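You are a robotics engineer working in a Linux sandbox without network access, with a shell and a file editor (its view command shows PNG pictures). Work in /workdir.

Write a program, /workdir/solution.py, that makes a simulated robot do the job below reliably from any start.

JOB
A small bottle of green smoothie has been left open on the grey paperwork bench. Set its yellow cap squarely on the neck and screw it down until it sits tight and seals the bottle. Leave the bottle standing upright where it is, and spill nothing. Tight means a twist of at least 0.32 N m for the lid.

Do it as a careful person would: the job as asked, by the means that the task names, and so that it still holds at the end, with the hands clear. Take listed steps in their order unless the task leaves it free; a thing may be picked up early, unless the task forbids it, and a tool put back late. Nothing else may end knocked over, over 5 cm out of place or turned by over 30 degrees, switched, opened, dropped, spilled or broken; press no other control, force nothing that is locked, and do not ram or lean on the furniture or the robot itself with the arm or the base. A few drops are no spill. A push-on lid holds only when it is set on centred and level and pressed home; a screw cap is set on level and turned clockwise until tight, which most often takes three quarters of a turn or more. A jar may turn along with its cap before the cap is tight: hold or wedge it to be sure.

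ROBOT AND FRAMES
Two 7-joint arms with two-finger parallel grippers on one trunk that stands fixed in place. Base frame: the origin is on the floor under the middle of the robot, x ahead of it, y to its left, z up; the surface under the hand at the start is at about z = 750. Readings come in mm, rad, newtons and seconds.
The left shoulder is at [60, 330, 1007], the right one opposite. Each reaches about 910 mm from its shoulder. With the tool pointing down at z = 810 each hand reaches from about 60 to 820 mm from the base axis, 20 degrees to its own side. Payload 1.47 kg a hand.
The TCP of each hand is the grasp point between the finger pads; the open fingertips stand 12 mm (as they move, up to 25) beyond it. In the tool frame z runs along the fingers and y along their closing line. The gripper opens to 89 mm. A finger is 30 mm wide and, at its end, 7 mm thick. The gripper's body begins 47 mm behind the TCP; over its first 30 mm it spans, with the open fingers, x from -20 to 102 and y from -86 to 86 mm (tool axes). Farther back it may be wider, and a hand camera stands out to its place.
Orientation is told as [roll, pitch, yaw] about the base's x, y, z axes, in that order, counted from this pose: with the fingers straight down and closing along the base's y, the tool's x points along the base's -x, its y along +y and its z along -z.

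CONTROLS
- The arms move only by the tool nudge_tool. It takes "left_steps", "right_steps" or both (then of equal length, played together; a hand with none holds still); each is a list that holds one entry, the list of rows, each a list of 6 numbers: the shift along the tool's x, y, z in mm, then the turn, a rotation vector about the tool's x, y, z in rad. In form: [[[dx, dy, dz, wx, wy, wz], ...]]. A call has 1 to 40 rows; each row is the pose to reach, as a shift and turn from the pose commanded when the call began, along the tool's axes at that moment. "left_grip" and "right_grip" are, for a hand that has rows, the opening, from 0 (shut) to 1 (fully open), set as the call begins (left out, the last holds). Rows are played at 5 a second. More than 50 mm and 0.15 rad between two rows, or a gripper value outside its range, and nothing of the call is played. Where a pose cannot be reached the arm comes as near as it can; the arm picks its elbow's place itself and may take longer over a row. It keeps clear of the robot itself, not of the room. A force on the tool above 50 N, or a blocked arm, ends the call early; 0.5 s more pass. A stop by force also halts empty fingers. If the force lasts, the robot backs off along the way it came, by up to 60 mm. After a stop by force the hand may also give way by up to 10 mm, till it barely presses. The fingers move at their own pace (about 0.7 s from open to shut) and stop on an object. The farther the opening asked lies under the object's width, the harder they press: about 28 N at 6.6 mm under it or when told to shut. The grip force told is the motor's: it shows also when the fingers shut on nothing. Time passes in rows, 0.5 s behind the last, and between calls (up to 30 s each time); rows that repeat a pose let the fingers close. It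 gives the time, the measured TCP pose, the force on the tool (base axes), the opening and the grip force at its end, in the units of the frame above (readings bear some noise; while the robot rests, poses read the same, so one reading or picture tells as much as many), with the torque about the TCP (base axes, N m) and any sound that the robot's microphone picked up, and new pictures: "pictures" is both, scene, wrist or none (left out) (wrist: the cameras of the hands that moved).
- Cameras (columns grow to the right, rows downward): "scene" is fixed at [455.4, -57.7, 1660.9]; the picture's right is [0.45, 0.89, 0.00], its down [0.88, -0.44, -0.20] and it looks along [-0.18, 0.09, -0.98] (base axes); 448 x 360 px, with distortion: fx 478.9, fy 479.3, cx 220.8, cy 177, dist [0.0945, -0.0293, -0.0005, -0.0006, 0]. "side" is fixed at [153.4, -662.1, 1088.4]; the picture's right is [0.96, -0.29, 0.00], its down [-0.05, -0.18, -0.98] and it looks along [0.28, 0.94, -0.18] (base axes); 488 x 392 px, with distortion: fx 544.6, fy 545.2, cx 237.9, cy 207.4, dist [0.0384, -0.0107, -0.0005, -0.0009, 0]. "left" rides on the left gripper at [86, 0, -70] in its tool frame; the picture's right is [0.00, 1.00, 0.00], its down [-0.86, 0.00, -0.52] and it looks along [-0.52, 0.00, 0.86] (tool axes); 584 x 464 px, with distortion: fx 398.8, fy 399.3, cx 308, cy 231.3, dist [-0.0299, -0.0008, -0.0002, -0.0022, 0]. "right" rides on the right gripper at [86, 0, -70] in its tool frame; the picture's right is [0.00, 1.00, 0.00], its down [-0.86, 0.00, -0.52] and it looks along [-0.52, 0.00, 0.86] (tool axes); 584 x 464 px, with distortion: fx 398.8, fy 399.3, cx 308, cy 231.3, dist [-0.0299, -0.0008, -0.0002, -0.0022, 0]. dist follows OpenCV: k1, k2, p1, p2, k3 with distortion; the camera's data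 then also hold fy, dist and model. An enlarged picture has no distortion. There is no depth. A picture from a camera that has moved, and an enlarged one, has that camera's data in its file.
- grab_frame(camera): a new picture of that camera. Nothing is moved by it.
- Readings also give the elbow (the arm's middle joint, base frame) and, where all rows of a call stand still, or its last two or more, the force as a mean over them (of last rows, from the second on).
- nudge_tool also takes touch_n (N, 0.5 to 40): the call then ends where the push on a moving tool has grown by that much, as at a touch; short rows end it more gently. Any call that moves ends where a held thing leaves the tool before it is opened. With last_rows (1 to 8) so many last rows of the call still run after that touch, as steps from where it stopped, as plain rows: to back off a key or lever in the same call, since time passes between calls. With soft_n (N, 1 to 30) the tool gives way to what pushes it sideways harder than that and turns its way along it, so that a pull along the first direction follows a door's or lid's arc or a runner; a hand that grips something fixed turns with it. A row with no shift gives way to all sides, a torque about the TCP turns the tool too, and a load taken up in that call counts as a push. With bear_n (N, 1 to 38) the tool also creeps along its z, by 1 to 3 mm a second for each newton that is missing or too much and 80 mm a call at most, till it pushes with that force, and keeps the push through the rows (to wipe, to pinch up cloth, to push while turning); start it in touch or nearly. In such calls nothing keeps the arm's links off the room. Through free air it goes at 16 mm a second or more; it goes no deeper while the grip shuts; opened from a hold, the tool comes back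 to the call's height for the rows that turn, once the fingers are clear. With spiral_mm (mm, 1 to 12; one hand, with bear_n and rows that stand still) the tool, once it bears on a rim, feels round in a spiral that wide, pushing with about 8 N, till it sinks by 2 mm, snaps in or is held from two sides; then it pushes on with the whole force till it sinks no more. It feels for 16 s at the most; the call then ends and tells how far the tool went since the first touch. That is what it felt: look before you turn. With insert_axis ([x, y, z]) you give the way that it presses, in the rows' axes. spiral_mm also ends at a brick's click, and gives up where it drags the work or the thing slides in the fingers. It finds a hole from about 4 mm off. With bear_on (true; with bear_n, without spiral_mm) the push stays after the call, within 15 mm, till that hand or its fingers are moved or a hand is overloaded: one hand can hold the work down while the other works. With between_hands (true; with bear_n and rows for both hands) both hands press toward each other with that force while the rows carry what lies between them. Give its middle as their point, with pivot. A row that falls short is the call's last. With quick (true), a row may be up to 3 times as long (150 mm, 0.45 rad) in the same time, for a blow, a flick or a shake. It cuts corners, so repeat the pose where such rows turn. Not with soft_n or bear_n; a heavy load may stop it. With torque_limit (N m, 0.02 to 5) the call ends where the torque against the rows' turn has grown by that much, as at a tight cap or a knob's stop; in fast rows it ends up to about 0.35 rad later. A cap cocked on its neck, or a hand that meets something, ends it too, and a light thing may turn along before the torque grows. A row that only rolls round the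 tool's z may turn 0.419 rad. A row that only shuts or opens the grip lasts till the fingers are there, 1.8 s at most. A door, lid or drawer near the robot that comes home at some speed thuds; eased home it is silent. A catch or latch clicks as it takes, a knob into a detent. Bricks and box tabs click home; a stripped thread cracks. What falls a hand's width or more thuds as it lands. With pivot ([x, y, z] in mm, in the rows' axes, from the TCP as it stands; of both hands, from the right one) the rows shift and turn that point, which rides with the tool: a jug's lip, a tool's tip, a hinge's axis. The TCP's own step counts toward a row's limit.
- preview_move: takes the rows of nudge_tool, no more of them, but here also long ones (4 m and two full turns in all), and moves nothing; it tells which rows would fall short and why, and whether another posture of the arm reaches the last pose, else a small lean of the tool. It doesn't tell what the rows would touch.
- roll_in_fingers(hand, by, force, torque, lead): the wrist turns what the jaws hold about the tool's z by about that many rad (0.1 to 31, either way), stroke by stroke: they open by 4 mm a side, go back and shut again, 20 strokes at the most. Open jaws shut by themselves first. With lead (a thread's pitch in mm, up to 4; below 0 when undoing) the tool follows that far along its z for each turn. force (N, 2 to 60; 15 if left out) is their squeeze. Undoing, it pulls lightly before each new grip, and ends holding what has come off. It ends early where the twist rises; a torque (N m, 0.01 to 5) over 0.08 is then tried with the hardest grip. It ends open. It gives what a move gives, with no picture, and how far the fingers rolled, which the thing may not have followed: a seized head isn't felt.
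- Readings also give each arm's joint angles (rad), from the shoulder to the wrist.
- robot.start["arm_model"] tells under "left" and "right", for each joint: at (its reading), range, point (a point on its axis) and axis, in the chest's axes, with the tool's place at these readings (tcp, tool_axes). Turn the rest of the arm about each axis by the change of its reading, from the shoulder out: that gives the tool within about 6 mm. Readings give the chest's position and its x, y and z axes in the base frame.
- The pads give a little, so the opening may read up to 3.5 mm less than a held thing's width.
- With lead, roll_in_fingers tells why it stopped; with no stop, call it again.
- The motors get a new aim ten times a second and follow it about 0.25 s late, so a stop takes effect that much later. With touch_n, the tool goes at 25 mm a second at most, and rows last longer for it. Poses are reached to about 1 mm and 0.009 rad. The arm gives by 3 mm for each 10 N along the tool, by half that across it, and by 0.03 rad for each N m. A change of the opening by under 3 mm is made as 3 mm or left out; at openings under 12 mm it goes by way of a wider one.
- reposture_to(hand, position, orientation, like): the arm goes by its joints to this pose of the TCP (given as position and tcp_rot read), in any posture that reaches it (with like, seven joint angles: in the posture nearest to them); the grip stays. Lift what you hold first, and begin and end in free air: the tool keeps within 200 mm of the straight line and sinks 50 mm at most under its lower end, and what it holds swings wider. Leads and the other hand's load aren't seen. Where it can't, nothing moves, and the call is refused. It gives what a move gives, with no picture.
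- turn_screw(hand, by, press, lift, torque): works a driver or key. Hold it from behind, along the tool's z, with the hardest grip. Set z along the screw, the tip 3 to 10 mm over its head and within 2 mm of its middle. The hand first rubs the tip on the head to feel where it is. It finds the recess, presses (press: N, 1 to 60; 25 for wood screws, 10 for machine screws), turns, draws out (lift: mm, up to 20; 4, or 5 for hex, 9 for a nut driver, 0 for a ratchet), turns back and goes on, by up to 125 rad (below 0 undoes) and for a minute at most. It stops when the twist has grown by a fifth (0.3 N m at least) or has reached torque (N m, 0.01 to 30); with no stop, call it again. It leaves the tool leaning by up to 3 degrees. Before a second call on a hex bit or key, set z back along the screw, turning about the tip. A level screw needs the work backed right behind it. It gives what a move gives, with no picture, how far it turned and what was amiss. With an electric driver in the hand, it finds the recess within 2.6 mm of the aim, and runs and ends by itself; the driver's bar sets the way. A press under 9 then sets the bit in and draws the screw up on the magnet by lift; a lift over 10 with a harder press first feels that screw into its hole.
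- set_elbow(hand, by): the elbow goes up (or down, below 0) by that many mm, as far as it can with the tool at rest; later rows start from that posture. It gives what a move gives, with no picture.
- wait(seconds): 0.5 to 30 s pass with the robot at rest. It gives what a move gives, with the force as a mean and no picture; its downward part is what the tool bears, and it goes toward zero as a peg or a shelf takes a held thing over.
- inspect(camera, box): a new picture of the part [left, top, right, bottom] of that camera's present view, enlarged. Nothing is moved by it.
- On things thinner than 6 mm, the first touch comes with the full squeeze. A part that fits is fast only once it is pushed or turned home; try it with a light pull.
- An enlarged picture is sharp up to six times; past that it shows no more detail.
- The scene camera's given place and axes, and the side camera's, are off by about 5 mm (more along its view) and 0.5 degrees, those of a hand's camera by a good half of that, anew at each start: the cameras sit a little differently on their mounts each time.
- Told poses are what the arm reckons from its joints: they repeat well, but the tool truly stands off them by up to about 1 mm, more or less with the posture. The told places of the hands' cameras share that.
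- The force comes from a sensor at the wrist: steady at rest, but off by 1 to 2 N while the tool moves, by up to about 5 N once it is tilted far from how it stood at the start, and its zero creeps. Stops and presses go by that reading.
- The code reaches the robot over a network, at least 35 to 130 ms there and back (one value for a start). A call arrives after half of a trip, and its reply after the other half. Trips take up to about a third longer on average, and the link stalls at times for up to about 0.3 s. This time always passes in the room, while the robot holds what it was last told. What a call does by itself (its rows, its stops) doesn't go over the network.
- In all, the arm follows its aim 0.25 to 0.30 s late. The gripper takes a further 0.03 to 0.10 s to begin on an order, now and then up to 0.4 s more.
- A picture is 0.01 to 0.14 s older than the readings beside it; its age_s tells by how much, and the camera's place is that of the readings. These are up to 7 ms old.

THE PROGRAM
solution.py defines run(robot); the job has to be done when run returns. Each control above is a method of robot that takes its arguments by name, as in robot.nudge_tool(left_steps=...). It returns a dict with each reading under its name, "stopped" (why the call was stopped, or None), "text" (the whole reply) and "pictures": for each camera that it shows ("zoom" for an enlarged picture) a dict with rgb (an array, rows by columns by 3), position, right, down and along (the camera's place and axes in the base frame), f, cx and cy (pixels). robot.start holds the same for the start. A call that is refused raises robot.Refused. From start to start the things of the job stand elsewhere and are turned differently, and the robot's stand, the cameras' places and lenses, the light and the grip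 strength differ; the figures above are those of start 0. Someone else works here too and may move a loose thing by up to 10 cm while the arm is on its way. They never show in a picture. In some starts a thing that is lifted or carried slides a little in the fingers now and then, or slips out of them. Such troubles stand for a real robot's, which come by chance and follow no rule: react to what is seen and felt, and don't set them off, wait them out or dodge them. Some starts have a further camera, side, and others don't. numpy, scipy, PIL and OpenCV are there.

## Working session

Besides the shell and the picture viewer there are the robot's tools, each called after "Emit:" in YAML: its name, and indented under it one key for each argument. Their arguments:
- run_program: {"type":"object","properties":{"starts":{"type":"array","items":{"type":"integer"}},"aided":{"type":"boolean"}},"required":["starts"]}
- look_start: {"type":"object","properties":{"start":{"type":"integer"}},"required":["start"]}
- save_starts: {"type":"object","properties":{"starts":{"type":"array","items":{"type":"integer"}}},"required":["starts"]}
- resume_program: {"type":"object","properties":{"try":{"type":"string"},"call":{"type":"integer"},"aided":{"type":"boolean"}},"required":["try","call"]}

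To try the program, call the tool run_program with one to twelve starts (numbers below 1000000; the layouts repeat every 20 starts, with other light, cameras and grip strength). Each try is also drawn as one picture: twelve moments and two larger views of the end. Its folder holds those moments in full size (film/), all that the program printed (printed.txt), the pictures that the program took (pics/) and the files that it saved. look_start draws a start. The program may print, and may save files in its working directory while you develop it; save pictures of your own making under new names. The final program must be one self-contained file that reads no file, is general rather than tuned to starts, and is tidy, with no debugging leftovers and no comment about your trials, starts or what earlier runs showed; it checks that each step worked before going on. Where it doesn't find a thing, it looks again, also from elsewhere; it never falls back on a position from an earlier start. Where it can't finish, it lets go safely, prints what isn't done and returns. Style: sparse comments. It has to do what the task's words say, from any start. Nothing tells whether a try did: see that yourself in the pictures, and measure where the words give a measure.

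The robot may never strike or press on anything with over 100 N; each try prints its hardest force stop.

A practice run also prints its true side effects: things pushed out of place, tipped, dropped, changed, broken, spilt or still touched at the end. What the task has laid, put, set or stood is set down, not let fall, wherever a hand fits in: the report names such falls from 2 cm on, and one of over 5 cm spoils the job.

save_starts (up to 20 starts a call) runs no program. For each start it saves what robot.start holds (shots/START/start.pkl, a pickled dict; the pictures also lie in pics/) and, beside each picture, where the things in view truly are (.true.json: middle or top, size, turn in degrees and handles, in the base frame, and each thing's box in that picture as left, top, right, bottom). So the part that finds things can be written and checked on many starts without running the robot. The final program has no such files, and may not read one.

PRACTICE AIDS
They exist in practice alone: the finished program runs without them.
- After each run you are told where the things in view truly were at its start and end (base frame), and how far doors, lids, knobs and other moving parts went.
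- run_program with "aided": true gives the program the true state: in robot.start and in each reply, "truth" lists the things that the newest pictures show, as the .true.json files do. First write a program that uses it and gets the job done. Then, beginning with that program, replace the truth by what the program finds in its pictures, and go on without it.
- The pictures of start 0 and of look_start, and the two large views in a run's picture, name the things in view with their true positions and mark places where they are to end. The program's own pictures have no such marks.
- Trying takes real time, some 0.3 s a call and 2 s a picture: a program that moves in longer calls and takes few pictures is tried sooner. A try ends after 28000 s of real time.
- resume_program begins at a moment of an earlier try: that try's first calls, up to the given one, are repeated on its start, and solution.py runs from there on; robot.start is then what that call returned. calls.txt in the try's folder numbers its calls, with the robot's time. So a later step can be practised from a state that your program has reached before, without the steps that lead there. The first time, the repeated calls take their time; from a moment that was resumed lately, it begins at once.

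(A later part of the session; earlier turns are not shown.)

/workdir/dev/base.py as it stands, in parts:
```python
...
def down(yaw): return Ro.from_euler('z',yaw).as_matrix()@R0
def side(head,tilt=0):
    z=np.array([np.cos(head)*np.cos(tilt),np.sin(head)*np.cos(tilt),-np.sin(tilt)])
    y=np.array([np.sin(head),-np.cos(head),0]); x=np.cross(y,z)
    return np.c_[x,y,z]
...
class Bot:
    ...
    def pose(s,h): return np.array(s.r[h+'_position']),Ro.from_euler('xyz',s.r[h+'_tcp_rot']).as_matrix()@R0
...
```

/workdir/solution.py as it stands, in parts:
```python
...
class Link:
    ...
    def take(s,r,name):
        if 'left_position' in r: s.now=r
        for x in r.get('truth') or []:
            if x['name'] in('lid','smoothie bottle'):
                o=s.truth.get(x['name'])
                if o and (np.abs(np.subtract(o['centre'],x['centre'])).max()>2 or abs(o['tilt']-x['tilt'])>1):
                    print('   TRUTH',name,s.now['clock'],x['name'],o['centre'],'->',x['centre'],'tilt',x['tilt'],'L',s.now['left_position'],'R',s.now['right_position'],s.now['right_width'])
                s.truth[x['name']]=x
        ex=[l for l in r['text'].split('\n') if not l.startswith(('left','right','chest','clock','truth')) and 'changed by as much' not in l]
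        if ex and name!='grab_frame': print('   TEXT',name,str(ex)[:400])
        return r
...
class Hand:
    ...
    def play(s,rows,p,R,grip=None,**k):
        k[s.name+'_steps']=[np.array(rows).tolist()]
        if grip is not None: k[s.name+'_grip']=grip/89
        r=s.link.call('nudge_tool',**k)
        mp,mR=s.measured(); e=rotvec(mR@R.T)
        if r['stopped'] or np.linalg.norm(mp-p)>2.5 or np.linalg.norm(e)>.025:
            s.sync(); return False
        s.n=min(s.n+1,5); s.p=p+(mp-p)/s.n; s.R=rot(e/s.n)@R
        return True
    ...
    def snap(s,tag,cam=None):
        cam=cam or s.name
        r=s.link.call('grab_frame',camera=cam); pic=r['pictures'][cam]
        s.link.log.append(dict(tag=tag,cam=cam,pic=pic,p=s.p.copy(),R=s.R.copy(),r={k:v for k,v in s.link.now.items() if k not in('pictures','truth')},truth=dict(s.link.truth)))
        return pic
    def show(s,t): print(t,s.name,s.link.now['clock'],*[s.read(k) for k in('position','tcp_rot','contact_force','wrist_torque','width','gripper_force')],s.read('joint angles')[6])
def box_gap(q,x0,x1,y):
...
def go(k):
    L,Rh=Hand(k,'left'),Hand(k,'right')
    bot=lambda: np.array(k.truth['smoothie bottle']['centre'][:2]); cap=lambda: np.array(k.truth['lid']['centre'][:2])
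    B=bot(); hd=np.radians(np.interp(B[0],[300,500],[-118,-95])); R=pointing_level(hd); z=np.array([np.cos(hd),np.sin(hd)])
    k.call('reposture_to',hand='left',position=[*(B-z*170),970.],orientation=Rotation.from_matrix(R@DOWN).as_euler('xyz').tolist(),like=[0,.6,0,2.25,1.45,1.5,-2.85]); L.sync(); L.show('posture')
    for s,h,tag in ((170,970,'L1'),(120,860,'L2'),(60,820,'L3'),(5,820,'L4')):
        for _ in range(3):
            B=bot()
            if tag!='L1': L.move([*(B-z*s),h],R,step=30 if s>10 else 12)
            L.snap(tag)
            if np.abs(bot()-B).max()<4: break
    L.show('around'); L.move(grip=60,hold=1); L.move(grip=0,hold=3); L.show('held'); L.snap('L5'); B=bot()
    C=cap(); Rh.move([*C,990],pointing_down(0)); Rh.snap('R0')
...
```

```bash
cd /workdir; cat > dev/main.py <<'E'
"""Screw the yellow cap onto the smoothie bottle: the left hand holds the bottle, the right one works the cap."""

from typing import NamedTuple

import cv2
import numpy as np
from scipy.optimize import least_squares
from scipy.spatial.transform import Rotation

np.set_printoptions(precision=2, suppress=True, linewidth=200)  #D

UP = np.array([0.0, 0.0, 1.0])
DOWN = np.diag([-1.0, 1.0, -1.0])

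# Lengths are in mm. A profile lists (radius, height) about the middle of a round part.
BENCH = 750.0
CAP_RADIUS, CAP_HALF = 20.5, 7.7
CAP_PROFILE = [(20.5, -7.7), (19.85, 4.8), (19.05, 6.6), (17.2, 7.4)]
COLLAR_PROFILE = [(20.3, -2.2), (20.3, 2.2)]
BODY_PROFILE = [(28.0, -46.0), (28.0, 46.0)]
BODY_HEIGHT = BENCH + 46
HOLD_HEIGHT = BENCH + 70
LIQUID_HEIGHT = BENCH + 92
COLLAR_HEIGHT = BENCH + 133
RIM_HEIGHT = BENCH + 148
SEATED_HEIGHT = BENCH + 147
CARRY_HEIGHT = BENCH + 210
TRAVEL_HEIGHT = BENCH + 240

FULL_OPENING, CAP_OPENING = 89.0, 56.0
FINGER_REACH, FINGER_HALF = 24.5, 15.0
GRIP_DEPTH = 19.8
# Fingers, linkage, body, wrist and camera as (low corner, high corner) in the tool's frame.
HAND_BOXES = np.array([
    [[-15, -40, -25], [15, 40, 22]],
    [[-20, -70, -80], [20, 70, -15]],
    [[-33, -47, -170], [33, 47, -47]],
    [[-48, -48, -320], [48, 48, -170]],
    [[0, -20, -115], [115, 20, -58]],
], float)
SIDE_POSTURE = [0.0, 0.6, 0.0, 2.25, 1.45, 1.5, -2.85]
ROLL_LIMIT = 2.8
LEAN_TOWARD_CAMERA, LEAN_AWAY = np.radians(35), np.radians(-55)

AIM_TORQUE, ENOUGH_TORQUE = 0.52, 0.38
ATTEMPTS = 12


class Setback(Exception):
    """A step did not work; the job goes on from a fresh look."""


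class Hopeless(Exception):
    """The job cannot be finished."""


class Cap(NamedTuple):
    centre: np.ndarray
    axis: np.ndarray
    fit: float

    @property
    def tilt(self):
        return np.arccos(min(1.0, abs(self.axis[2])))

    @property
    def on_edge(self):
        return self.tilt > 1.0


# ---------------------------------------------------------------- geometry

def unit(vector):
    return vector / np.linalg.norm(vector, axis=-1, keepdims=True)


def rot(vector):
    return Rotation.from_rotvec(vector).as_matrix()


def rotvec(matrix):
    return Rotation.from_matrix(matrix).as_rotvec()


def at_height(point, z):
    return np.array([point[0], point[1], z])


def gap(a, b):
    return np.hypot(a[0] - b[0], a[1] - b[1])


def across(axis):
    first = unit(np.cross(axis, [0.6, 0.8, 0.05]))
    return np.array([first, np.cross(axis, first)])


def rings(profile, centre, axis=UP, count=60):
    angles = np.arange(count) * 2 * np.pi / count
    circle = np.c_[np.cos(angles), np.sin(angles)] @ across(axis)
    return np.vstack([centre + radius * circle + height * axis for radius, height in profile])


def pointing_down(yaw, lean=0.0):
    """Tool axes; a positive lean lowers the camera's side."""
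    return rot(UP * yaw) @ DOWN @ rot([0, -lean, 0])


def pointing_level(heading, dip=0.04):
    return pointing_down(heading + np.pi, dip - np.pi / 2)


def grasp_point(cap, lean):
    """Where the cap's middle has to be in the tool's frame, so that the fingers stay off the bench."""
    if cap.on_edge:
        return np.array([0.0, 0.0, GRIP_DEPTH])
    x = 9.0 * lean / LEAN_TOWARD_CAMERA
    corner = (FINGER_HALF - x) * np.sin(lean)
    return np.array([x, 0.0, FINGER_REACH - (FINGER_REACH - GRIP_DEPTH - corner) / np.cos(lean)])


def hand_points(position, axes):
    grid = np.stack(np.meshgrid(*[np.linspace(0, 1, 6)] * 3), -1).reshape(-1, 3)
    return np.vstack([low + grid * (high - low) for low, high in HAND_BOXES]) @ axes.T + position


def clearance(position, axes, points):
    """Least distance from the points to a hand that comes to this pose along its fingers."""
    local = (points - position) @ axes
    low, high = HAND_BOXES[:, 0, None] - 300 * UP, HAND_BOXES[:, 1, None]
    return np.linalg.norm(np.maximum(np.maximum(low - local, local - high), 0), axis=-1).min()


# ---------------------------------------------------------------- vision

class View:
    """An undistorted, white-balanced picture with its camera and its colour maps."""

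    def __init__(self, picture, offset=0.0):
        self.origin = np.array(picture["position"]) + offset
        self.axes = np.array([picture["right"], picture["down"], picture["along"]])
        self.focal = np.array([picture["f"], picture.get("fy", picture["f"])])
        self.middle = np.array([picture["cx"], picture["cy"]])
        matrix = np.vstack([np.c_[np.diag(self.focal), self.middle], UP])
        rgb = cv2.undistort(np.float32(picture["rgb"]), matrix, np.array(picture.get("dist", [0] * 5), float))
        high, low = rgb.max(2), rgb.min(2)
        grey = rgb[(high - low < 0.35 * high) & (high > 35) & (high < 235)]
        if len(grey) > 100:
            rgb /= np.median(grey / grey.mean(1, keepdims=True), 0)
        self.rgb = cv2.GaussianBlur(rgb, (0, 0), 0.7)
        r, g, b = np.moveaxis(self.rgb, 2, 0)
        brightness = self.rgb.max(2) + 25
        off_hue = 2.5 * np.maximum(g - r, 0) + 2 * np.maximum(0.6 * r - g, 0)
        self.chroma = np.maximum((r + g) / 2 - b - off_hue, 0)
        self.yellow = self.chroma / brightness
        self.green = np.minimum(g - b, 3 * (g - r)) / brightness

    def project(self, points):
        local = (points - self.origin) @ self.axes.T
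        return local[..., :2] / np.maximum(local[..., 2:], 1.0) * self.focal + self.middle

    def trace(self, pixel, z):
        """The point at that height which the pixel shows; None where its ray does not go down."""
        ray = np.append((pixel - self.middle) / self.focal, 1.0) @ self.axes
        return self.origin + ray * (z - self.origin[2]) / ray[2] if ray[2] < -0.1 else None

    def shows(self, pixels):
        return ((pixels > 2) & (pixels < np.array(self.rgb.shape[1::-1]) - 3)).all(-1)

    def outline(self, points):
        pixels = self.project(points)
        return pixels[cv2.convexHull(np.float32(pixels), returnPoints=False)[:, 0]]

    def region(self, polygon, scale=1.0):
        middle = polygon.mean(0)
        corners = np.int32(np.clip(middle + scale * (polygon - middle), -5000, 5000).round())
        return cv2.fillConvexPoly(np.zeros(self.rgb.shape[:2], np.uint8), corners, 1) > 0


def sample(image, pixels):
    return cv2.remap(image, np.float32(pixels), None, cv2.INTER_LINEAR)


def normals(polygon):
    edges = unit(np.roll(polygon, -1, 0) - polygon)
    return np.c_[edges[:, 1], -edges[:, 0]]


def spread(polygon, count):
    """Evenly spaced points on a polygon, and the outward direction at each."""
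    closed = np.vstack([polygon, polygon[:1]])
    length = np.r_[0, np.cumsum(np.linalg.norm(np.diff(closed, axis=0), axis=1))]
    at = (np.arange(count) + 0.5) * length[-1] / count
    points = np.c_[np.interp(at, length, closed[:, 0]), np.interp(at, length, closed[:, 1])]
    return points, normals(polygon)[np.searchsorted(length, at) - 1]


def area_middle(polygon):
    moments = cv2.moments(np.float32(polygon))
    return np.array([moments["m10"], moments["m01"]]) / moments["m00"]


def on_bench(place):
    return place is not None and 150 < place[0] < 820 and abs(place[1]) < 700


def match_patches(view, mask, profile, height):
    """(score, place) where a patch of the mask has the outline of an upright thing, best first."""
    _, _, stats, middles = cv2.connectedComponentsWithStats(np.uint8(mask))
    found = []
    for area, pixel in zip(stats[1:, cv2.CC_STAT_AREA], middles[1:]):
        place = view.trace(pixel, height)
        if not on_bench(place):
            continue
        polygon = view.outline(rings(profile, place))
        if not 0.1 < area / cv2.contourArea(np.float32(polygon)) < 2.5:
            continue
        for _ in range(4):
            rows, columns = np.nonzero(mask & view.region(polygon, 1.3))
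            if len(rows) == 0 or place is None:
                break
            pixel = view.project(place) + [columns.mean(), rows.mean()] - area_middle(polygon)
            place = view.trace(pixel, height)
            if place is not None:
                polygon = view.outline(rings(profile, place))
        inner = view.region(polygon)
        if on_bench(place) and inner.any():
            around = view.region(polygon, 1.5) & ~view.region(polygon, 1.15)
            score = mask[inner].sum() / cv2.contourArea(np.float32(polygon)) - 2 * mask[around].sum() / inner.sum()
            found.append((score, place))
    return sorted(found, key=lambda item: -item[0])


def spot_bottle(view):
    return [item for item in match_patches(view, view.green > 0.2, BODY_PROFILE, BODY_HEIGHT) if item[0] > 0.2]


def spot_caps(view, bottle):
    """Like spot_bottle, with the yellow on the bottle itself left out."""
    own = view.region(view.outline(rings(COLLAR_PROFILE, at_height(bottle, COLLAR_HEIGHT))), 1.3)
    matches = match_patches(view, (view.yellow > 0.28) & ~own, CAP_PROFILE, BENCH + CAP_HALF)
    return [item for item in matches if item[0] > 0.3 and gap(item[1], bottle) > 35]


def fit_outline(view, shape, guess, slack, reaches, facing=None):
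    """Fit the silhouette of shape(params) to yellow edges; gives the params and the share of it that fits."""
    params, share = guess, 0.0
    for reach in reaches:
        points, outward = spread(view.outline(shape(params)), 90)
        use = view.shows(points) & (True if facing is None else outward @ facing > -0.35)
        if use.sum() < 25:
            return params, 0.0
        points, outward = points[use], outward[use]
        steps = np.arange(-reach - 1, reach + 1.01, 0.25)
        chroma = sample(view.chroma, points[:, None] + outward[:, None] * steps[:, None])
        drop = chroma[:, :-8] - chroma[:, 8:]
        near_peak = np.abs(np.arange(drop.shape[1]) - drop.argmax(1)[:, None]) <= 8
        weight = np.maximum(drop - 0.6 * drop.max(1, keepdims=True), 0) * near_peak
        edges = points + outward * (weight @ steps[4:-4] / (weight.sum(1) + 1e-6))[:, None]
        edges = edges[(drop.max(1) > 10) & (sample(view.yellow, (edges - 2 * outward)[None])[0] > 0.2)]
        if len(edges) < 15:
            return params, 0.0

        def misfit(trial):
            polygon = view.outline(shape(trial))
            sides = normals(polygon)
            return (edges @ sides.T - (polygon * sides).sum(1)).max(1)

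        params = least_squares(lambda trial: np.r_[misfit(trial), (trial - guess) / slack], params, loss="cauchy",
                               f_scale=max(0.4, reach / 6), x_scale=slack, max_nfev=15).x
        share = np.sum(np.abs(misfit(params)) < 1.0) / len(points)
    return params, share


def measure_collar(view, near, reach=21.0):
    """The middle of the yellow collar below the bottle's neck, or None."""
    near = at_height(near, COLLAR_HEIGHT)
    toward = unit(at_height(view.origin - near, 0.0))
    circle = rings([(1.0, 0.0)], np.zeros(3), count=36)
    circle = circle[circle @ toward > -0.1]
    flat, tall = np.arange(-reach, reach + 0.1, 1.5), np.arange(-9.0, 9.1, 1.5)
    places = near + np.stack(np.meshgrid(flat, flat, tall), -1).reshape(-1, 3)

    def level(colours, radius, height):
        return np.clip(sample(colours, view.project(places[:, None] + radius * circle + height * UP)), 0, 0.4).mean(1)

    score = (level(view.yellow, 19.7, 0) - 0.6 * level(view.yellow, 23, -4) - 0.6 * level(view.yellow, 17, 6)
             + 0.5 * level(view.green, 12, LIQUID_HEIGHT - COLLAR_HEIGHT))
    guess = places[score.argmax()]
    facing = unit(view.project(guess + toward - UP) - view.project(guess))
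    collar, share = fit_outline(view, lambda p: rings(COLLAR_PROFILE, p), guess, np.full(3, 20.0), (7, 4, 2), facing)
    print("      collar", collar, "%.2f" % share, "guess", guess, "score %.2f" % score.max())  #D
    return collar if share > 0.6 and abs(collar[2] - COLLAR_HEIGHT) < 14 else None


def measure_cap(view, centre, axis=UP):
    """The pose of a cap that lies about there."""
    sideways = across(axis)
    size = np.ptp(view.outline(rings(CAP_PROFILE, centre, axis)), axis=0).max()
    params, share = fit_outline(
        view, lambda p: rings(CAP_PROFILE, p[:3], unit(axis + p[3:] @ sideways)), np.r_[centre, 0, 0],
        np.array([20, 20, 20, 0.1, 0.1]), (max(4, 0.3 * size), max(3, 0.12 * size), max(3, 0.05 * size), 2))
    return Cap(params[:3], unit(axis + params[3:] @ sideways), share)


def measure_loose_cap(view, place):
    """The pose of a cap that lies flat or stands on its edge near that place, or None."""
    options = [measure_cap(view, place)]
    raised = view.trace(view.project(place), place[2] + CAP_RADIUS - CAP_HALF)
    if options[0].fit < 0.9 or options[0].tilt > 0.15:
        options += [measure_cap(view, raised, rot(UP * a)[0]) for a in np.arange(8) * np.pi / 4]
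    cap = max(options, key=lambda option: option.fit)
    print("      loose", cap.centre, cap.axis, "%.2f" % cap.fit, len(options))  #D
    return cap if cap.fit > 0.55 and BENCH - 10 < cap.centre[2] < RIM_HEIGHT + 40 else None


def opens_upward(view, cap):
    return False


# ---------------------------------------------------------------- robot

class Link:
    """The robot and its newest readings."""

    def __init__(self, robot):
        self.robot = robot
        self.readings = dict(robot.start)

    def call(self, control, **arguments):
        try:
            reply = getattr(self.robot, control)(**arguments)
        except self.robot.Refused as refusal:
            raise Setback(f"{control} was refused: {refusal}") from None
        self.readings.update(reply)
        self.calls = getattr(self, "calls", 0) + 1  #D
        extra = [l for l in reply["text"].split("\n") if l.startswith(("stopped", "heard"))]  #D
        if reply["stopped"] or extra: print("   !", self.calls, control, str(reply["stopped"])[:90], extra)  #D
        return reply

    def look(self, camera, offset=0.0):
        return View(self.call("grab_frame", camera=camera)["pictures"][camera], offset)


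class Hand:
    def __init__(self, link, name):
        self.link, self.name = link, name
        self.camera_offset = np.zeros(3)

    def read(self, key):
        return np.array(self.link.readings[f"{self.name}_{key}"])

    @property
    def position(self):
        return self.read("position")

    @property
    def axes(self):
        return Rotation.from_euler("xyz", self.read("tcp_rot")).as_matrix() @ DOWN

    @property
    def yaw(self):
        return np.arctan2(-self.axes[0, 1], self.axes[1, 1])

    @property
    def roll(self):
        return self.read("joint angles")[6]

    def look(self):
        return self.link.look(self.name, self.axes @ self.camera_offset)

    def play(self, rows, opening=None, **options):
        options[f"{self.name}_steps"] = [np.array(rows, float).tolist()]
        if opening is not None:
            options[f"{self.name}_grip"] = opening / FULL_OPENING
        return self.link.call("nudge_tool", **options)["stopped"]

    def move(self, position, axes=None, step=35.0, **options):
        """Go straight to a pose. Only a touch that was asked for may end the move short of it."""
        axes = self.axes if axes is None else axes
        way = np.r_[self.axes.T @ (position - self.position), rotvec(self.axes.T @ axes)]
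        count = int(np.clip(np.ceil(max(np.linalg.norm(way[:3]) / step, np.linalg.norm(way[3:]) / 0.14)), 1, 40))
        stopped = self.play(np.outer(np.arange(1, count + 1) / count, way), **options)
        if stopped and "touch_n" in options:
            return
        if np.linalg.norm(position - self.position) > 8 or np.linalg.norm(rotvec(self.axes.T @ axes)) > 0.06:
            raise Setback(f"the {self.name} hand did not get there ({stopped or 'out of reach'})")

    def shift(self, way, **options):
        self.move(self.position + way, **options)

    def spin(self, angle):
        count = int(np.ceil(abs(angle) / 0.35))
        if count and self.play(np.outer(np.arange(1, count + 1) / count, [0, 0, 0, 0, 0, angle])):
            raise Setback(f"the {self.name} wrist was stopped")

    def grip(self, opening):
        self.play(np.zeros((3, 6)), opening)
        return self.read("width")


# ---------------------------------------------------------------- the job

class Job:
    def __init__(self, robot):
        self.link = Link(robot)
        self.left, self.right = Hand(self.link, "left"), Hand(self.link, "right")
        self.first_views = [View(picture) for picture in robot.start["pictures"].values()]
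        self.bottle = None
        self.cap_place = None
        self.clearing = None
        self.left_level = False
        self.left_near = False
        self.bottle_held = False
        self.calibrated = False
        self.carrying = False
        self.tight = False

    def work(self):
        for _ in range(ATTEMPTS):
            try:
                if self.advance():
                    return
            except Setback as setback:
                print(f"Setback: {setback}.")
                self.free_right()
        raise Hopeless("too many setbacks")

    def advance(self):
        """Carry the job on from the state that the cameras show; True once it is done."""
        if not self.bottle_held:
            self.hold_bottle()
        cap = self.inspect_neck()
        if cap is None or not self.is_seated(cap):
            if not self.fetch_cap(cap):
                return False
            self.seat_cap()
        self.screw_cap()
        self.withdraw()
        return True

    # ------------------------------------------------------------ searching

    def fresh_views(self):
        """Pictures from ever more places."""
        yield self.link.look("scene")
        self.park_left()
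        yield self.link.look("scene")
        for y in (-150, 100, -400, 280):
            self.hover([330, y], TRAVEL_HEIGHT + 110)
            self.right.spin(-2.4 - self.right.roll)
            yield self.right.look()
        self.hover([330, -350], TRAVEL_HEIGHT + 110)
        yield self.link.look("scene")

    def find_bottle(self):
        sightings = [item for view in self.first_views for item in spot_bottle(view)] if self.bottle is None else []
        views = self.fresh_views()
        while not sightings:
            view = next(views, None)
            if view is None:
                raise Hopeless("the bottle is not to be seen")
            sightings = spot_bottle(view)
        self.bottle = max(sightings, key=lambda item: item[0])[1]
        print("   bottle", self.bottle, ["%.2f" % s for s, _ in sightings])  #D

    def cap_sightings(self):
        if self.first_views:
            sightings = [item for view in self.first_views for item in spot_caps(view, self.bottle)]
            self.first_views = []
            self.cap_place = max(sightings, key=lambda item: item[0])[1] if sightings else None
        if self.cap_place is not None:
            yield self.cap_place
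        for view in self.fresh_views():
            yield from (place for _, place in spot_caps(view, self.bottle)[:2])

    def find_cap(self):
        for place in self.cap_sightings():
            if place[1] > self.bottle[1] + 25:
                self.park_left()
            self.hover(place)
            view = self.right.look()
            for _, seen in spot_caps(view, self.bottle)[:3]:
                cap = measure_loose_cap(view, seen)
                if cap is not None and cap.centre[2] < BENCH + 60:
                    self.cap_place = cap.centre
                    if self.clearing is None:
                        self.clearing = cap.centre.copy()
                    return cap
        raise Hopeless("the cap is not to be seen")

    # ------------------------------------------------------------ the left hand

    def hold_bottle(self):
        self.park_left()
        if self.right.position[1] > -40 and self.bottle is not None:
            self.hover([380, -200])
        self.find_bottle()
        for _ in range(4):
            if self.approach_bottle():
                break
        else:
            raise Setback("the bottle keeps moving")
        self.left.grip(60)
        width = self.left.grip(0)
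        collar = measure_collar(self.left.look(), self.bottle)
        print("   held", width, self.left.read("gripper_force"), self.left.read("contact_force"))  #D
        if not 47 < width < 60 or collar is None:
            raise Setback("the left hand does not hold the bottle")
        self.bottle, self.bottle_held = collar, True

    def approach_bottle(self):
        """Bring the open left hand round the bottle from the side; False if the bottle was not where it had been."""
        axes = pointing_level(np.radians(np.interp(self.bottle[0], [300, 500], [-118, -95])))
        ahead = unit(at_height(axes[:, 2], 0.0))
        self.retreat_left()
        outset = at_height(self.bottle, TRAVEL_HEIGHT) - 180 * ahead
        if self.left_level:
            self.left.move(outset, axes, opening=FULL_OPENING)
        else:
            orientation = Rotation.from_matrix(axes @ DOWN).as_euler("xyz")
            self.link.call("reposture_to", hand="left", position=outset.tolist(), orientation=orientation.tolist(),
                           like=SIDE_POSTURE)
            self.left_level = True
        stages = [(180, TRAVEL_HEIGHT, 45), (125, HOLD_HEIGHT + 45, 15), (65, HOLD_HEIGHT, 11), (5, HOLD_HEIGHT, 11)]
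        for standoff, height, leeway in stages:
            if height < TRAVEL_HEIGHT:
                self.left_near = True
                self.left.move(at_height(self.bottle, height) - standoff * ahead, axes, step=30 if standoff > 50 else 12)
            view = self.left.look()
            collar = measure_collar(view, self.bottle)
            for _, place in spot_bottle(view)[:1] if collar is None else []:
                collar = measure_collar(view, place)
                collar = place if collar is None and height == TRAVEL_HEIGHT else collar
            if collar is None:
                self.retreat_left()
                self.find_bottle()
                return False
            moved, self.bottle = gap(collar, self.bottle), collar
            if moved > leeway:
                return False
        self.left.move(at_height(self.bottle, HOLD_HEIGHT) - 5 * ahead, axes, step=5)
        return True

    def retreat_left(self):
        if self.left_near:
            self.bottle_held = False
            self.left.grip(FULL_OPENING)
            self.left.shift(-110 * unit(at_height(self.left.axes[:, 2], 0.0)), step=20)
            self.left_near = False
            self.left.move(at_height(self.left.position, TRAVEL_HEIGHT))

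    def park_left(self):
        self.retreat_left()
        if self.left_level and self.left.position[1] < 480:
            self.left.move(np.array([420.0, 520.0, TRAVEL_HEIGHT + 30]))

    # ------------------------------------------------------------ the right hand

    def hover(self, place, height=TRAVEL_HEIGHT):
        """Bring the right hand, pointing down, over a place."""
        right = self.right
        if right.position[2] < CARRY_HEIGHT - 10:
            right.shift(-right.axes[:, 2] * min(200, (CARRY_HEIGHT - right.position[2]) / -right.axes[2, 2]))
        if right.axes[2, 2] > -0.99:
            right.move(at_height(right.position, max(right.position[2], CARRY_HEIGHT)), pointing_down(right.yaw))
        if abs(right.roll) > 2.6 and gap(place, right.position) > 30:
            right.spin(np.clip(right.roll, -2.4, 2.4) - right.roll)
        right.move(at_height(place, height), pointing_down(right.yaw))

    def free_right(self):
        """Empty the right hand without dropping anything, and take it up."""
        try:
            if self.carrying and self.right.read("width") > 30:
                self.put_in_clearing()
            self.carrying = False
            self.right.grip(CAP_OPENING)
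            self.hover(self.right.position)
        except Setback as setback:
            print(f"Setback: {setback}.")

    def inspect_neck(self):
        """Measure the neck from above; gives the cap if it lies there."""
        right = self.right
        self.hover(self.bottle, CARRY_HEIGHT + 5)
        if not self.calibrated:
            right.grip(CAP_OPENING)
            self.calibrate()
            return None
        view = right.look()
        mouth = view.region(view.outline(rings([(12, 0)], at_height(self.bottle, RIM_HEIGHT + 5))))
        if np.mean(view.yellow[mouth] > 0.28) > 0.5:
            cap = measure_cap(view, at_height(self.bottle, SEATED_HEIGHT + 3))
            if cap.fit > 0.45:
                return cap
        collar = measure_collar(view, self.bottle)
        if collar is None:
            self.bottle_held = False
            raise Setback("the neck is not to be seen")
        self.bottle = collar
        return None

    def calibrate(self):
        """Views of the collar from three sides tell its place and how the right camera sits on its mount."""
        right = self.right
        rolls = (-2.1, 0.0, 2.1) if right.roll < 0 else (2.1, 0.0, -2.1)
        matrix, seen = [], []
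        for roll in rolls:
            right.spin(roll - right.roll)
            collar = measure_collar(right.look(), self.bottle)
            if collar is not None:
                matrix.append(np.c_[np.eye(3)[:, :2], -right.axes])
                seen.append(collar - COLLAR_HEIGHT * UP)
        if len(seen) < 2:
            self.bottle_held = False
            raise Setback("the neck is not to be seen")
        matrix, seen = np.vstack(matrix), np.concatenate(seen)
        solution = np.linalg.lstsq(matrix, seen, rcond=None)[0]
        print("   calibration", solution, "misfit", matrix @ solution - seen)  #D
        if np.abs(matrix @ solution - seen).max() > 2.5:
            raise Setback("the views of the neck disagree")
        self.bottle = at_height(solution, COLLAR_HEIGHT)
        right.camera_offset = right.camera_offset + solution[2:]
        self.calibrated = True

    def is_seated(self, cap):
        return gap(cap.centre, self.bottle) < 4 and cap.centre[2] < SEATED_HEIGHT + 3 and cap.tilt < 0.1

    def plan_grasp(self, cap):
        """The (spin, lean) at which the hovering right hand has room round the cap, or None."""
        right = self.right
        bottle = rings([(28 if z < LIQUID_HEIGHT + 20 else 22, z) for z in np.linspace(BENCH, RIM_HEIGHT, 16)],
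                       at_height(self.bottle, 0.0), count=24)
        points = hand_points(self.left.position, self.left.axes)
        if cap.centre[2] < COLLAR_HEIGHT:
            points = np.vstack([points, bottle])
        if cap.on_edge:
            spins = right.yaw - np.arctan2(cap.axis[1], cap.axis[0]) + np.pi * np.arange(-3, 4)
        else:
            spins = np.arange(-60, 61) * 0.1
        options = []
        for spin in spins[np.abs(right.roll + spins) < ROLL_LIMIT]:
            for lean in (0.0, 0.35, 0.55):
                axes = pointing_down(right.yaw - spin, lean)
                room = clearance(cap.centre - axes @ grasp_point(cap, lean), axes, points)
                if room > 8:
                    options.append((min(room, 22) - abs(spin) - 60 * lean, spin, lean, room))
        print("   plan", max(options) if options else None, "gap %.0f" % gap(cap.centre, self.bottle))  #D
        return max(options)[1:3] if options else None

    def fetch_cap(self, cap):
        """Pick the cap up. True if it is held ready for the neck, False if it had to be laid out anew first."""
        cap = cap or self.find_cap()
        self.hover(cap.centre)
        plan = self.plan_grasp(cap)
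        if (plan is None or plan[1] > 0) and self.left_near and cap.centre[2] < COLLAR_HEIGHT:
            self.park_left()
            plan = self.plan_grasp(cap)
        if plan is None:
            raise Hopeless("there is no room for the hand round the cap")
        spin, lean = plan
        yaw = self.right.yaw - spin
        self.right.spin(spin)
        inverted = self.take(cap, yaw, lean)
        if self.bottle_held and not (cap.on_edge or inverted or lean):
            return True
        self.put_in_clearing()
        if inverted:
            self.turn_over()
        return False

    def take(self, cap, yaw, lean, stages=(170, 70, 20)):
        """Go down onto the cap, looking at each stage, and grip it; tells whether its opening faces up."""
        right, axes, inverted = self.right, pointing_down(yaw, lean), False
        for back in stages:
            target = cap.centre - axes @ (grasp_point(cap, lean) + back * UP)
            if target[2] > TRAVEL_HEIGHT:
                continue
            right.move(target, axes, step=30, opening=CAP_OPENING)
            view = right.look()
            seen = measure_cap(view, cap.centre, cap.axis)
            print("      take", back, seen.centre, seen.axis, "%.2f" % seen.fit)  #D
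            if seen.fit < 0.45 or np.linalg.norm(seen.centre - cap.centre) > 12:
                raise Setback("the cap is no longer where it was")
            cap = seen._replace(centre=at_height(seen.centre, max(seen.centre[2], BENCH + CAP_HALF)))
            inverted = not cap.on_edge and opens_upward(view, cap)
        right.move(cap.centre - axes @ grasp_point(cap, lean), axes, step=5, touch_n=6)
        width = right.grip(0)
        print("   gripped", right.position, width, right.read("gripper_force"), right.read("contact_force"))  #D
        if not 36 < width < 45:
            raise Setback("the fingers missed the cap")
        self.carrying = True
        self.grasp = Cap(right.axes.T @ (cap.centre - right.position), right.axes.T @ cap.axis, cap.fit)
        return inverted

    def held_cap(self, view=None):
        """Where the cap is in the fingers now."""
        right = self.right
        if right.read("width") < 30:
            raise Setback("the cap slipped out of the fingers")
        seen = measure_cap(view or right.look(), right.position + right.axes @ self.grasp.centre,
                           right.axes @ self.grasp.axis)
        if seen.fit > 0.45:
            self.grasp = Cap(right.axes.T @ (seen.centre - right.position), right.axes.T @ seen.axis, seen.fit)
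        print("      held", self.grasp.centre, self.grasp.axis, "%.2f" % seen.fit)  #D
        return Cap(right.position + right.axes @ self.grasp.centre, right.axes @ self.grasp.axis, seen.fit)

    def set_down(self, place, axes):
        """Lower the held cap onto the bench with the hand at these axes, and let go."""
        right = self.right
        right.move(at_height(place, BENCH + 45) - axes @ self.grasp.centre, axes, step=30)
        self.held_cap()
        right.shift(-45 * UP, step=3, touch_n=3)
        cap = self.held_cap()
        right.grip(CAP_OPENING)
        self.carrying, self.cap_place = False, cap.centre
        right.shift(-30 * right.axes[:, 2], step=15)
        return cap

    def put_in_clearing(self):
        """Lay the held cap flat on the free bench to the right of the bottle."""
        right = self.right
        place = np.array([self.clearing[0], min(self.clearing[1], self.bottle[1] - 250), BENCH])
        self.hover(right.position, CARRY_HEIGHT)
        self.hover(place, CARRY_HEIGHT)
        right.spin((right.yaw + np.pi / 2 + right.roll + np.pi) % (2 * np.pi) - np.pi - right.roll)
        self.held_cap()
        x, _, z = self.grasp.axis * np.sign(self.grasp.axis[2])
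        lean = np.arctan2(x, z)
        if not LEAN_AWAY <= lean <= LEAN_TOWARD_CAMERA:
            lean = LEAN_TOWARD_CAMERA if 0 < lean < 0.9 else LEAN_AWAY
        self.set_down(place, pointing_down(right.yaw, lean))

    def turn_over(self):
        """Turn a cap in the clearing over in two quarter turns, standing it on its edge between them."""
        right = self.right
        yaw = right.yaw
        cap = Cap(at_height(self.cap_place, BENCH + CAP_HALF), UP, 1.0)
        for _ in range(2):
            self.take(cap, yaw, LEAN_TOWARD_CAMERA, stages=(50, 20))
            right.shift(40 * UP)
            cap = self.set_down(cap.centre, pointing_down(yaw, LEAN_AWAY))

    def seat_cap(self):
        right = self.right
        self.hover(right.position, CARRY_HEIGHT)
        self.held_cap()
        self.hover(self.bottle, CARRY_HEIGHT)
        for _ in range(3):
            for above in (6, 4):
                view = right.look()
                cap = self.held_cap(view)
                if cap.fit < 0.45 or cap.tilt > 0.2 or abs(self.grasp.centre[0]) > 9 or self.grasp.centre[2] < 11:
                    raise Setback("the cap sits badly in the fingers")
                if above == 6:
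                    collar = measure_collar(view, self.bottle, reach=6.0)
                    self.bottle = self.bottle if collar is None else collar
                axes = rot(np.cross(cap.axis, UP) * (cap.tilt > 0.03)) @ right.axes
                right.move(at_height(self.bottle, RIM_HEIGHT + CAP_HALF + above) - axes @ self.grasp.centre, axes, step=10)
            right.shift((SEATED_HEIGHT - 3 - self.held_height()) * UP, step=2, touch_n=3)
            print("   touch %.1f" % self.held_height(), right.read("contact_force"))  #D
            if self.held_height() > SEATED_HEIGHT + 2.5:
                right.play(np.zeros((4, 6)), bear_n=8, spiral_mm=4)
                print("   spiral %.1f" % self.held_height(), right.position, right.read("contact_force"))  #D
            if self.held_cap().centre[2] < SEATED_HEIGHT + 2.5:
                self.carrying = False
                return
            self.hover(right.position, CARRY_HEIGHT)
        raise Setback("the cap does not go onto the neck")

    def held_height(self):
        return (self.right.position + self.right.axes @ self.grasp.centre)[2]

    def regrip_on_neck(self):
        """Take the seated cap squarely, with the wrist wound back for a long stroke."""
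        right = self.right
        right.grip(CAP_OPENING - 3)
        right.move(at_height(right.position, max(right.position[2], SEATED_HEIGHT + 50)), pointing_down(right.yaw))
        right.spin(-ROLL_LIMIT - right.roll)
        cap = measure_cap(right.look(), at_height(self.bottle, SEATED_HEIGHT))
        print("   on neck", cap.centre, cap.axis, "%.2f" % cap.fit, self.bottle)  #D
        if cap.fit < 0.45 or not self.is_seated(cap):
            raise Setback("the cap does not sit squarely on the neck")
        axes = pointing_down(right.yaw)
        right.move(cap.centre + (GRIP_DEPTH + 15) * UP, axes, step=10)
        right.move(cap.centre + GRIP_DEPTH * UP, axes, step=5, touch_n=6)
        if not 36 < right.grip(0) < 45:
            raise Setback("the fingers missed the cap on the neck")

    def twist(self, angle):
        self.right.play([[0, 0, 0, 0, 0, part * angle] for part in (0.5, 1, 1, 1)], bear_n=6)
        if self.right.read("width") < 30:
            raise Setback("the cap left the fingers")
        return float(self.right.read("wrist_torque")[2])

    def screw_cap(self):
        right = self.right
        self.regrip_on_neck()
        zero = self.twist(0.0)
        torques = [0.0]
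        while torques[-1] < AIM_TORQUE and right.roll < ROLL_LIMIT:
            torques.append(self.twist(0.3 if torques[-1] < 0.08 else 0.08) - zero)
            print("   twist", right.roll, right.position, right.read("contact_force"), "%.3f" % torques[-1])  #D
            if len(torques) > 5 and 0.15 < torques[-5] and torques[-1] < torques[-5] + 0.04:
                break
        if max(torques) < ENOUGH_TORQUE:
            raise Setback("the cap is not tight yet")
        self.tight = True
        print(f"The cap is tight at {max(torques):.2f} N m.")

    def withdraw(self):
        self.right.grip(CAP_OPENING)
        self.hover(self.right.position)
        self.retreat_left()


def run(robot):
    job = Job(robot)
    try:
        job.work()
    except Hopeless as reason:
        job.free_right()
        job.retreat_left()
        print(f"Not done: the cap is not screwed tight, as {reason}.")
E
cat > dev/build.sh <<'E'
#!/bin/bash
# build.sh final | debug [extra.py]
cd /workdir
if [ "$1" = final ]; then grep -v '#D$' dev/main.py | python3 -c "
import sys,re
t=sys.stdin.read(); t=re.sub(r'\n\n\n+(?=UP = )','\n\n',t); open('solution.py','w').write(t)"
else cat dev/main.py $2 > solution.py; fi
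python3 -m py_compile solution.py && wc -l solution.py
E
chmod +x dev/build.sh
cat > dev/t1.py <<'E'
import sys,pickle,json,time; sys.path.insert(0,'dev')
from main import *
import main
print(pointing_level(-np.pi/2))
for s in range(20):
    st=pickle.load(open(f'shots/{s}/start.pkl','rb')); T={}
    for c in ('scene','right','left','side'):
        for t in json.load(open(f'shots/{s}/pics/000_{c}.true.json'))['things']: T[t['name']]=t
    B=np.array(T['smoothie bottle']['centre']); C=np.array(T['lid']['centre']); o='';o2=''; t=time.time()
    for c,p in st['pictures'].items():
        v=View(p)
        o+=f' {c[:2]}:'+','.join('%.2f/%.0f'%(a,gap(b,B)) for a,b in spot_bottle(v))
        o2+=f' {c[:2]}:'+','.join('%.2f/%.0f'%(a,gap(b,C)) for a,b in spot_caps(v,B))
    print(s,'B',o,'  C',o2,'%.1fs'%(time.time()-t))
E
python3 dev/t1.py
```

```text
[[-0.   -1.   -0.  ]
 [-0.04  0.   -1.  ]
 [ 1.    0.   -0.04]]
0 B  sc:0.51/5,0.51/5 ri:0.46/14 le:0.65/7 si:0.54/10   C  sc:1.08/7 ri:1.04/4 le:1.06/7 si:1.07/2 0.2s
1 B  sc:0.27/13 ri: le:0.56/14 si:0.40/11   C  sc:0.40/12 ri:1.04/4 le:0.90/6 si:1.06/5 0.2s
2 B  sc: ri:0.56/10 le:0.55/10,0.55/10 si:0.64/7   C  sc:1.09/7,0.39/282 ri:1.05/1 le:1.04/4,0.65/553 si:0.55/396 0.2s
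3 B  sc:0.55/12,0.55/12 ri: le:0.57/4 si:0.64/6   C  sc:1.09/12 ri:1.03/2 le:1.03/8 si:1.13/14 0.2s
4 B  sc:0.66/8,0.66/8 ri:0.65/8 le:0.64/3,0.64/3 si:0.60/13   C  sc:1.07/9 ri:1.06/7 le:0.57/11 si:0.73/7 0.2s
5 B  sc:0.55/4,0.55/4 ri:0.54/4 le:0.49/8 si:0.50/6   C  sc:1.07/5 ri:1.06/3 le:1.04/2 si:1.03/7,0.35/632 0.2s
6 B  sc:0.60/8,0.60/8 ri:0.72/2 le:0.55/7 si:0.65/5   C  sc:1.09/7 ri:1.07/4 le: si:1.06/3 0.2s
7 B  sc:0.65/7,0.65/7 ri:0.71/6,0.71/6 le:0.37/9,0.37/9 si:0.60/10   C  sc:0.86/2 ri:1.06/4 le:1.05/2 si:1.01/10,0.48/653 0.2s
8 B  sc:0.58/2,0.58/2 ri:0.33/9 le:0.65/5 si:0.63/7   C  sc:0.96/4 ri:1.04/4 le:0.55/15 si: 0.2s
9 B  sc:0.59/6,0.59/6 ri:0.56/9 le:0.49/3 si:0.41/5   C  sc:1.04/6 ri:1.06/4 le:1.04/5 si:0.42/411 0.2s
10 B  sc:0.65/7,0.65/7 ri: le:0.44/10,0.44/10 si:0.67/12   C  sc:1.09/7 ri:1.04/5 le:1.05/5 si:1.11/3 0.2s
11 B  sc:0.46/10,0.46/10 ri: le:0.39/8,0.39/8 si:0.64/16   C  sc:1.09/5 ri:1.04/3 le: si:1.09/4,0.49/654 0.2s
12 B  sc:0.62/3,0.62/3 ri:0.46/14 le:0.48/5 si:0.40/13   C  sc:1.09/1 ri:1.05/5 le:1.00/5 si:1.06/12 0.2s
13 B  sc:0.57/17,0.57/17 ri: le:0.21/16 si:0.55/11   C  sc:1.08/15 ri:1.05/2 le:0.31/311 si: 0.2s
14 B  sc:0.50/9,0.50/9 ri:0.69/3 le:0.52/8 si:0.64/7   C  sc:1.08/7 ri:1.05/2 le:0.66/524 si:0.89/12 0.2s
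15 B  sc:0.59/12,0.59/12 ri:0.60/9,0.60/9 le:0.61/8 si:0.52/14   C  sc:1.09/13 ri:1.05/3 le:0.71/9,0.32/559 si:1.06/10 0.2s
16 B  sc:0.53/8,0.53/8 ri: le:0.53/7 si:0.58/3   C  sc:1.09/9 ri:1.05/4 le: si:0.61/239 0.2s
17 B  sc:0.61/6,0.61/6 ri:0.68/3 le:0.64/3 si:0.57/4   C  sc:1.09/5 ri:1.05/3 le:0.52/580 si: 0.2s
18 B  sc:0.60/10,0.60/10 ri:0.49/13 le:0.52/5 si:0.40/8   C  sc:1.08/9,0.48/285 ri:1.05/2 le:1.05/2 si:0.89/4 0.2s
19 B  sc:0.60/5,0.60/5 ri:0.58/8,0.58/8 le:0.43/17,0.43/17 si:0.71/13   C  sc:1.04/2 ri:1.05/5,0.42/370 le:0.57/597,0.32/19 si:0.66/15 0.2s
```

```bash
cd /workdir; cat > dev/t2.py <<'E'
import sys,pickle,json,time,io,contextlib; sys.path.insert(0,'dev')
from main import *
rs=np.random.RandomState(0); import collections
E=collections.defaultdict(list)
for s in (0,1,2,3,5,6,7,8,9,10):
    for x in pickle.load(open(f'runs/008_start{s}/log.pkl','rb')):
        t=x['tag']; B=np.array(x['truth']['smoothie bottle']['centre']); C=np.array(x['truth']['lid']['centre'],float)
        v=View(x['pic']); t0=time.time()
        with contextlib.redirect_stdout(io.StringIO()) as f:
          if t in('L1','L2','L3','L4','L5','N1','N2'):
            r=[measure_collar(v,B+rs.uniform(-12,12,3)) for _ in range(3)]
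            if any(a is None for a in r) or np.ptp(r,axis=0).max()>1: print(s,t,r,f.getvalue(),file=sys.stderr)
            else: E[t].append([*(x['R'].T@(r[0]-at_height(B,883))),(time.time()-t0)/3])
          if t in('R0','R1','R2','R3','R4'):
            sp=spot_caps(v,B); c=measure_loose_cap(v,sp[0][1]); E[t].append([*(x['R'].T@(c.centre-C)),np.degrees(c.tilt),c.fit,len(sp),time.time()-t0])
          if t in('G0','G1','N1','N2','S') and x['r']['right_width']>30:
            c=measure_cap(v,x['p']+x['R']@[0,0,20]); E[t].append([*(x['R'].T@(c.centre-C)),*(np.degrees(x['R'].T@c.axis)[:2]),c.fit])
            if c.fit<.8 or c.tilt>.04: print(s,t,E[t][-1],x['truth']['lid']['tilt'],file=sys.stderr)
          if t=='E':
            c=measure_cap(v,at_height(B,897)); E[t].append([*(x['R'].T@(c.centre-C)),*(np.degrees(x['R'].T@c.axis)[:2]),c.fit])
for t,e in E.items(): print(t,len(e),np.mean(e,0),np.std(e,0))
E
python3 dev/t2.py
```

```text
L1 10 [ 2.99 -0.76 -1.79  0.06] [2.34 2.06 2.9  0.  ]
L2 10 [-0.47 -0.53  3.3   0.06] [2.58 1.72 2.76 0.  ]
L3 10 [-0.23 -0.64  3.    0.06] [2.61 1.63 2.7  0.  ]
L4 10 [-0.3  -0.69  2.02  0.06] [2.59 1.54 2.67 0.  ]
L5 9 [-1.49 -0.71  4.32  0.06] [2.61 1.83 2.99 0.  ]
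R0 10 [ 0.51 -1.1  -2.47  2.26  1.    1.    0.05] [2.52 1.02 3.75 0.89 0.   0.   0.01]
R1 10 [ 1.08 -0.9  -2.64  3.8   1.    1.6   0.05] [2.66 0.55 3.52 2.27 0.01 1.28 0.01]
R2 10 [ 0.32 -0.79 -1.65  1.02  1.    1.4   0.03] [2.6  0.54 2.98 0.41 0.   0.92 0.01]
R3 10 [-0.03 -0.71 -1.11  0.46  1.    1.7   0.03] [2.65 0.4  2.92 0.25 0.   0.64 0.  ]
R4 10 [-0.2  -0.75 -1.19  0.4   1.    2.    0.03] [2.72 0.5  3.   0.2  0.   0.77 0.  ]
G0 10 [-0.52 -0.91  0.18  0.59 -0.09  0.82] [2.59 0.56 3.05 0.44 0.3  0.01]
G1 10 [-1.22 -0.58  0.41  1.33  0.22  0.8 ] [2.71 0.77 3.14 0.93 0.78 0.03]0 N1 [np.float64(-2.836395448698913), np.float64(-1.2160711251696918), np.float64(1.5479639899746216), np.float64(0.02166049627030782), np.float64(0.7048306153755073), np.float64(0.7555555555555555)] 0
0 N2 [np.float64(-3.8173689736051553), np.float64(-0.8308970386187792), np.float64(1.6111965456301929), np.float64(1.9529365956061107), np.float64(0.7403254923627555), np.float64(0.7777777777777778)] 0
0 S [np.float64(-3.7841475131718068), np.float64(-1.2190915807350602), np.float64(1.9950196209577307), np.float64(1.4136912646711293), np.float64(0.990242033480677), np.float64(0.7666666666666667)] 0
1 G1 [np.float64(2.3295803213283386), np.float64(0.5479759515044037), np.float64(-0.7653069748933424), np.float64(0.12794495811801354), np.float64(-0.07920547474574137), np.float64(0.7888888888888889)] 0
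2 N2 [np.float64(-3.645159732600752), np.float64(-0.014854201716861765), np.float64(0.3460996272663259), np.float64(3.8508066048911602), np.float64(0.5362603518802954), np.float64(0.8222222222222222)] 0
3 N1 [np.float64(-2.3386465660087503), np.float64(-0.6725508974774659), np.float64(-0.13594711060579812), np.float64(1.6256543644478372), np.float64(0.0015548738143633361), np.float64(0.7777777777777778)] 0
3 N2 [np.float64(-2.7625926302724917), np.float64(-0.15233694758862174), np.float64(-0.1208325011047009), np.float64(2.9046548258802725), np.float64(0.44224894787816477), np.float64(0.8333333333333334)] 0
3 S [np.float64(-2.8291384138204307), np.float64(-0.9520187542225506), np.float64(-0.20846219559873252), np.float64(2.6225339479327285), np.float64(-0.4964161935890728), np.float64(0.7888888888888889)] 0
6 L5 [array([392.56, -28.78, 884.57]), None, None]       collar [392.56 -28.78 884.57] 0.92 guess [392.54 -29.43 886.  ] score 0.49
      collar [392.63 -28.46 888.14] 0.55 guess [392.35 -30.05 886.  ] score 0.47
      collar [392.64 -28.45 888.15] 0.56 guess [392.36 -29.97 886.  ] score 0.49

6 G1 [np.float64(-3.0746120108098025), np.float64(-1.2212834301263822), np.float64(5.517753066504565), np.float64(1.6199819111344425), np.float64(-0.5560242612000893), np.float64(0.7333333333333333)] 0
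6 S [np.float64(-3.8716463279766935), np.float64(-1.5623933380557096), np.float64(6.130539765051476), np.float64(1.1502288738875064), np.float64(0.1888193220356356), np.float64(0.7777777777777778)] 0
7 G1 [np.float64(3.573370741708819), np.float64(-1.2515477909330601), np.float64(-4.346429840069659), np.float64(2.361964409860011), np.float64(-0.36930029944689063), np.float64(0.8111111111111111)] 0
7 N1 [np.float64(4.44092053682669), np.float64(-1.0831932847412313), np.float64(-4.952773659531049), np.float64(1.5928654121222052), np.float64(0.27775296543354194), np.float64(0.6666666666666666)] 0
7 N2 [np.float64(4.067880929988908), np.float64(-1.614490181581687), np.float64(-4.74783536745906), np.float64(3.3466464003165393), np.float64(0.4694696746335246), np.float64(0.7888888888888889)] 0
7 S [np.float64(4.577075916615115), np.float64(-1.4164533216795356), np.float64(-4.740562157500166), np.float64(1.8277509813106292), np.float64(-0.1916443211168454), np.float64(0.7333333333333333)] 0
8 G1 [np.float64(-4.281361014390114), np.float64(-0.8942362837080059), np.float64(-0.04102772408876318), np.float64(1.0503305818319837), np.float64(0.8014240210183031), np.float64(0.7777777777777778)] 0
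8 N1 [np.float64(-4.700631847911514), np.float64(-0.8064294555982171), np.float64(0.8889686316175585), np.float64(1.340079572459514), np.float64(-0.0908898886054847), np.float64(0.7888888888888889)] 0
8 N2 [np.float64(-4.859921105465882), np.float64(-0.3285786679656618), np.float64(1.6586636416079168), np.float64(2.4796998850326535), np.float64(0.3355839628711155), np.float64(0.8111111111111111)] 0
8 S [np.float64(1.7634935503070612), np.float64(-1.0967423543444506), np.float64(-1.8852604795613388), np.float64(14.54644112915952), np.float64(-7.654304620509785), np.float64(0.6444444444444445)] 0
9 G1 [np.float64(-3.434306127098645), np.float64(-0.2524687142031057), np.float64(-2.397333033824847), np.float64(1.7394985737021438), np.float64(-0.052847589907200336), np.float64(0.7777777777777778)] 0
9 N1 [np.float64(-2.7842334056572695), np.float64(-0.9280046544288507), np.float64(-2.725859346258594), np.float64(1.5740869003452775), np.float64(0.04244176911020935), np.float64(0.7)] 0
9 N2 [np.float64(-3.445922541672222), np.float64(-0.0075779007047907035), np.float64(-1.9023832022975968), np.float64(2.47884274350825), np.float64(0.23878853062260408), np.float64(0.7666666666666667)] 0
9 S [np.float64(-3.48001578900077), np.float64(-0.5008551543011163), np.float64(-2.5047163356551945), np.float64(1.7576739913873818), np.float64(-0.41580070564426425), np.float64(0.7111111111111111)] 0
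10 G1 [np.float64(-1.9315333042297043), np.float64(0.41305787753823314), np.float64(6.403615980572026), np.float64(2.4755817720588102), np.float64(1.187408675070025), np.float64(0.8)] 0
10 N1 [np.float64(-1.7575812735688179), np.float64(-0.3021383792518665), np.float64(6.703635233209849), np.float64(2.759285185583886), np.float64(1.2247017089271937), np.float64(0.7333333333333333)] 0
10 N2 [np.float64(-1.2051741320057385), np.float64(-0.2508954068189094), np.float64(5.958028923260224), np.float64(2.252797040168094), np.float64(1.0138185321365736), np.float64(0.6666666666666666)] 0
10 S [np.float64(-1.4577496055059096), np.float64(-0.44910189750709945), np.float64(6.470065349727406), np.float64(3.2171332117956877), np.float64(-0.2907222386967287), np.float64(0.7333333333333333)] 0
Traceback (most recent call last):
  File "/workdir/dev/t2.py", line 21, in <module>
    for t,e in E.items(): print(t,len(e),np.mean(e,0),np.std(e,0))
                                         ~~~~~~~^^^^^
ValueError: setting an array element with a sequence. The requested array has an inhomogeneous shape after 1 dimensions. The detected shape was (19,) + inhomogeneous part.
```

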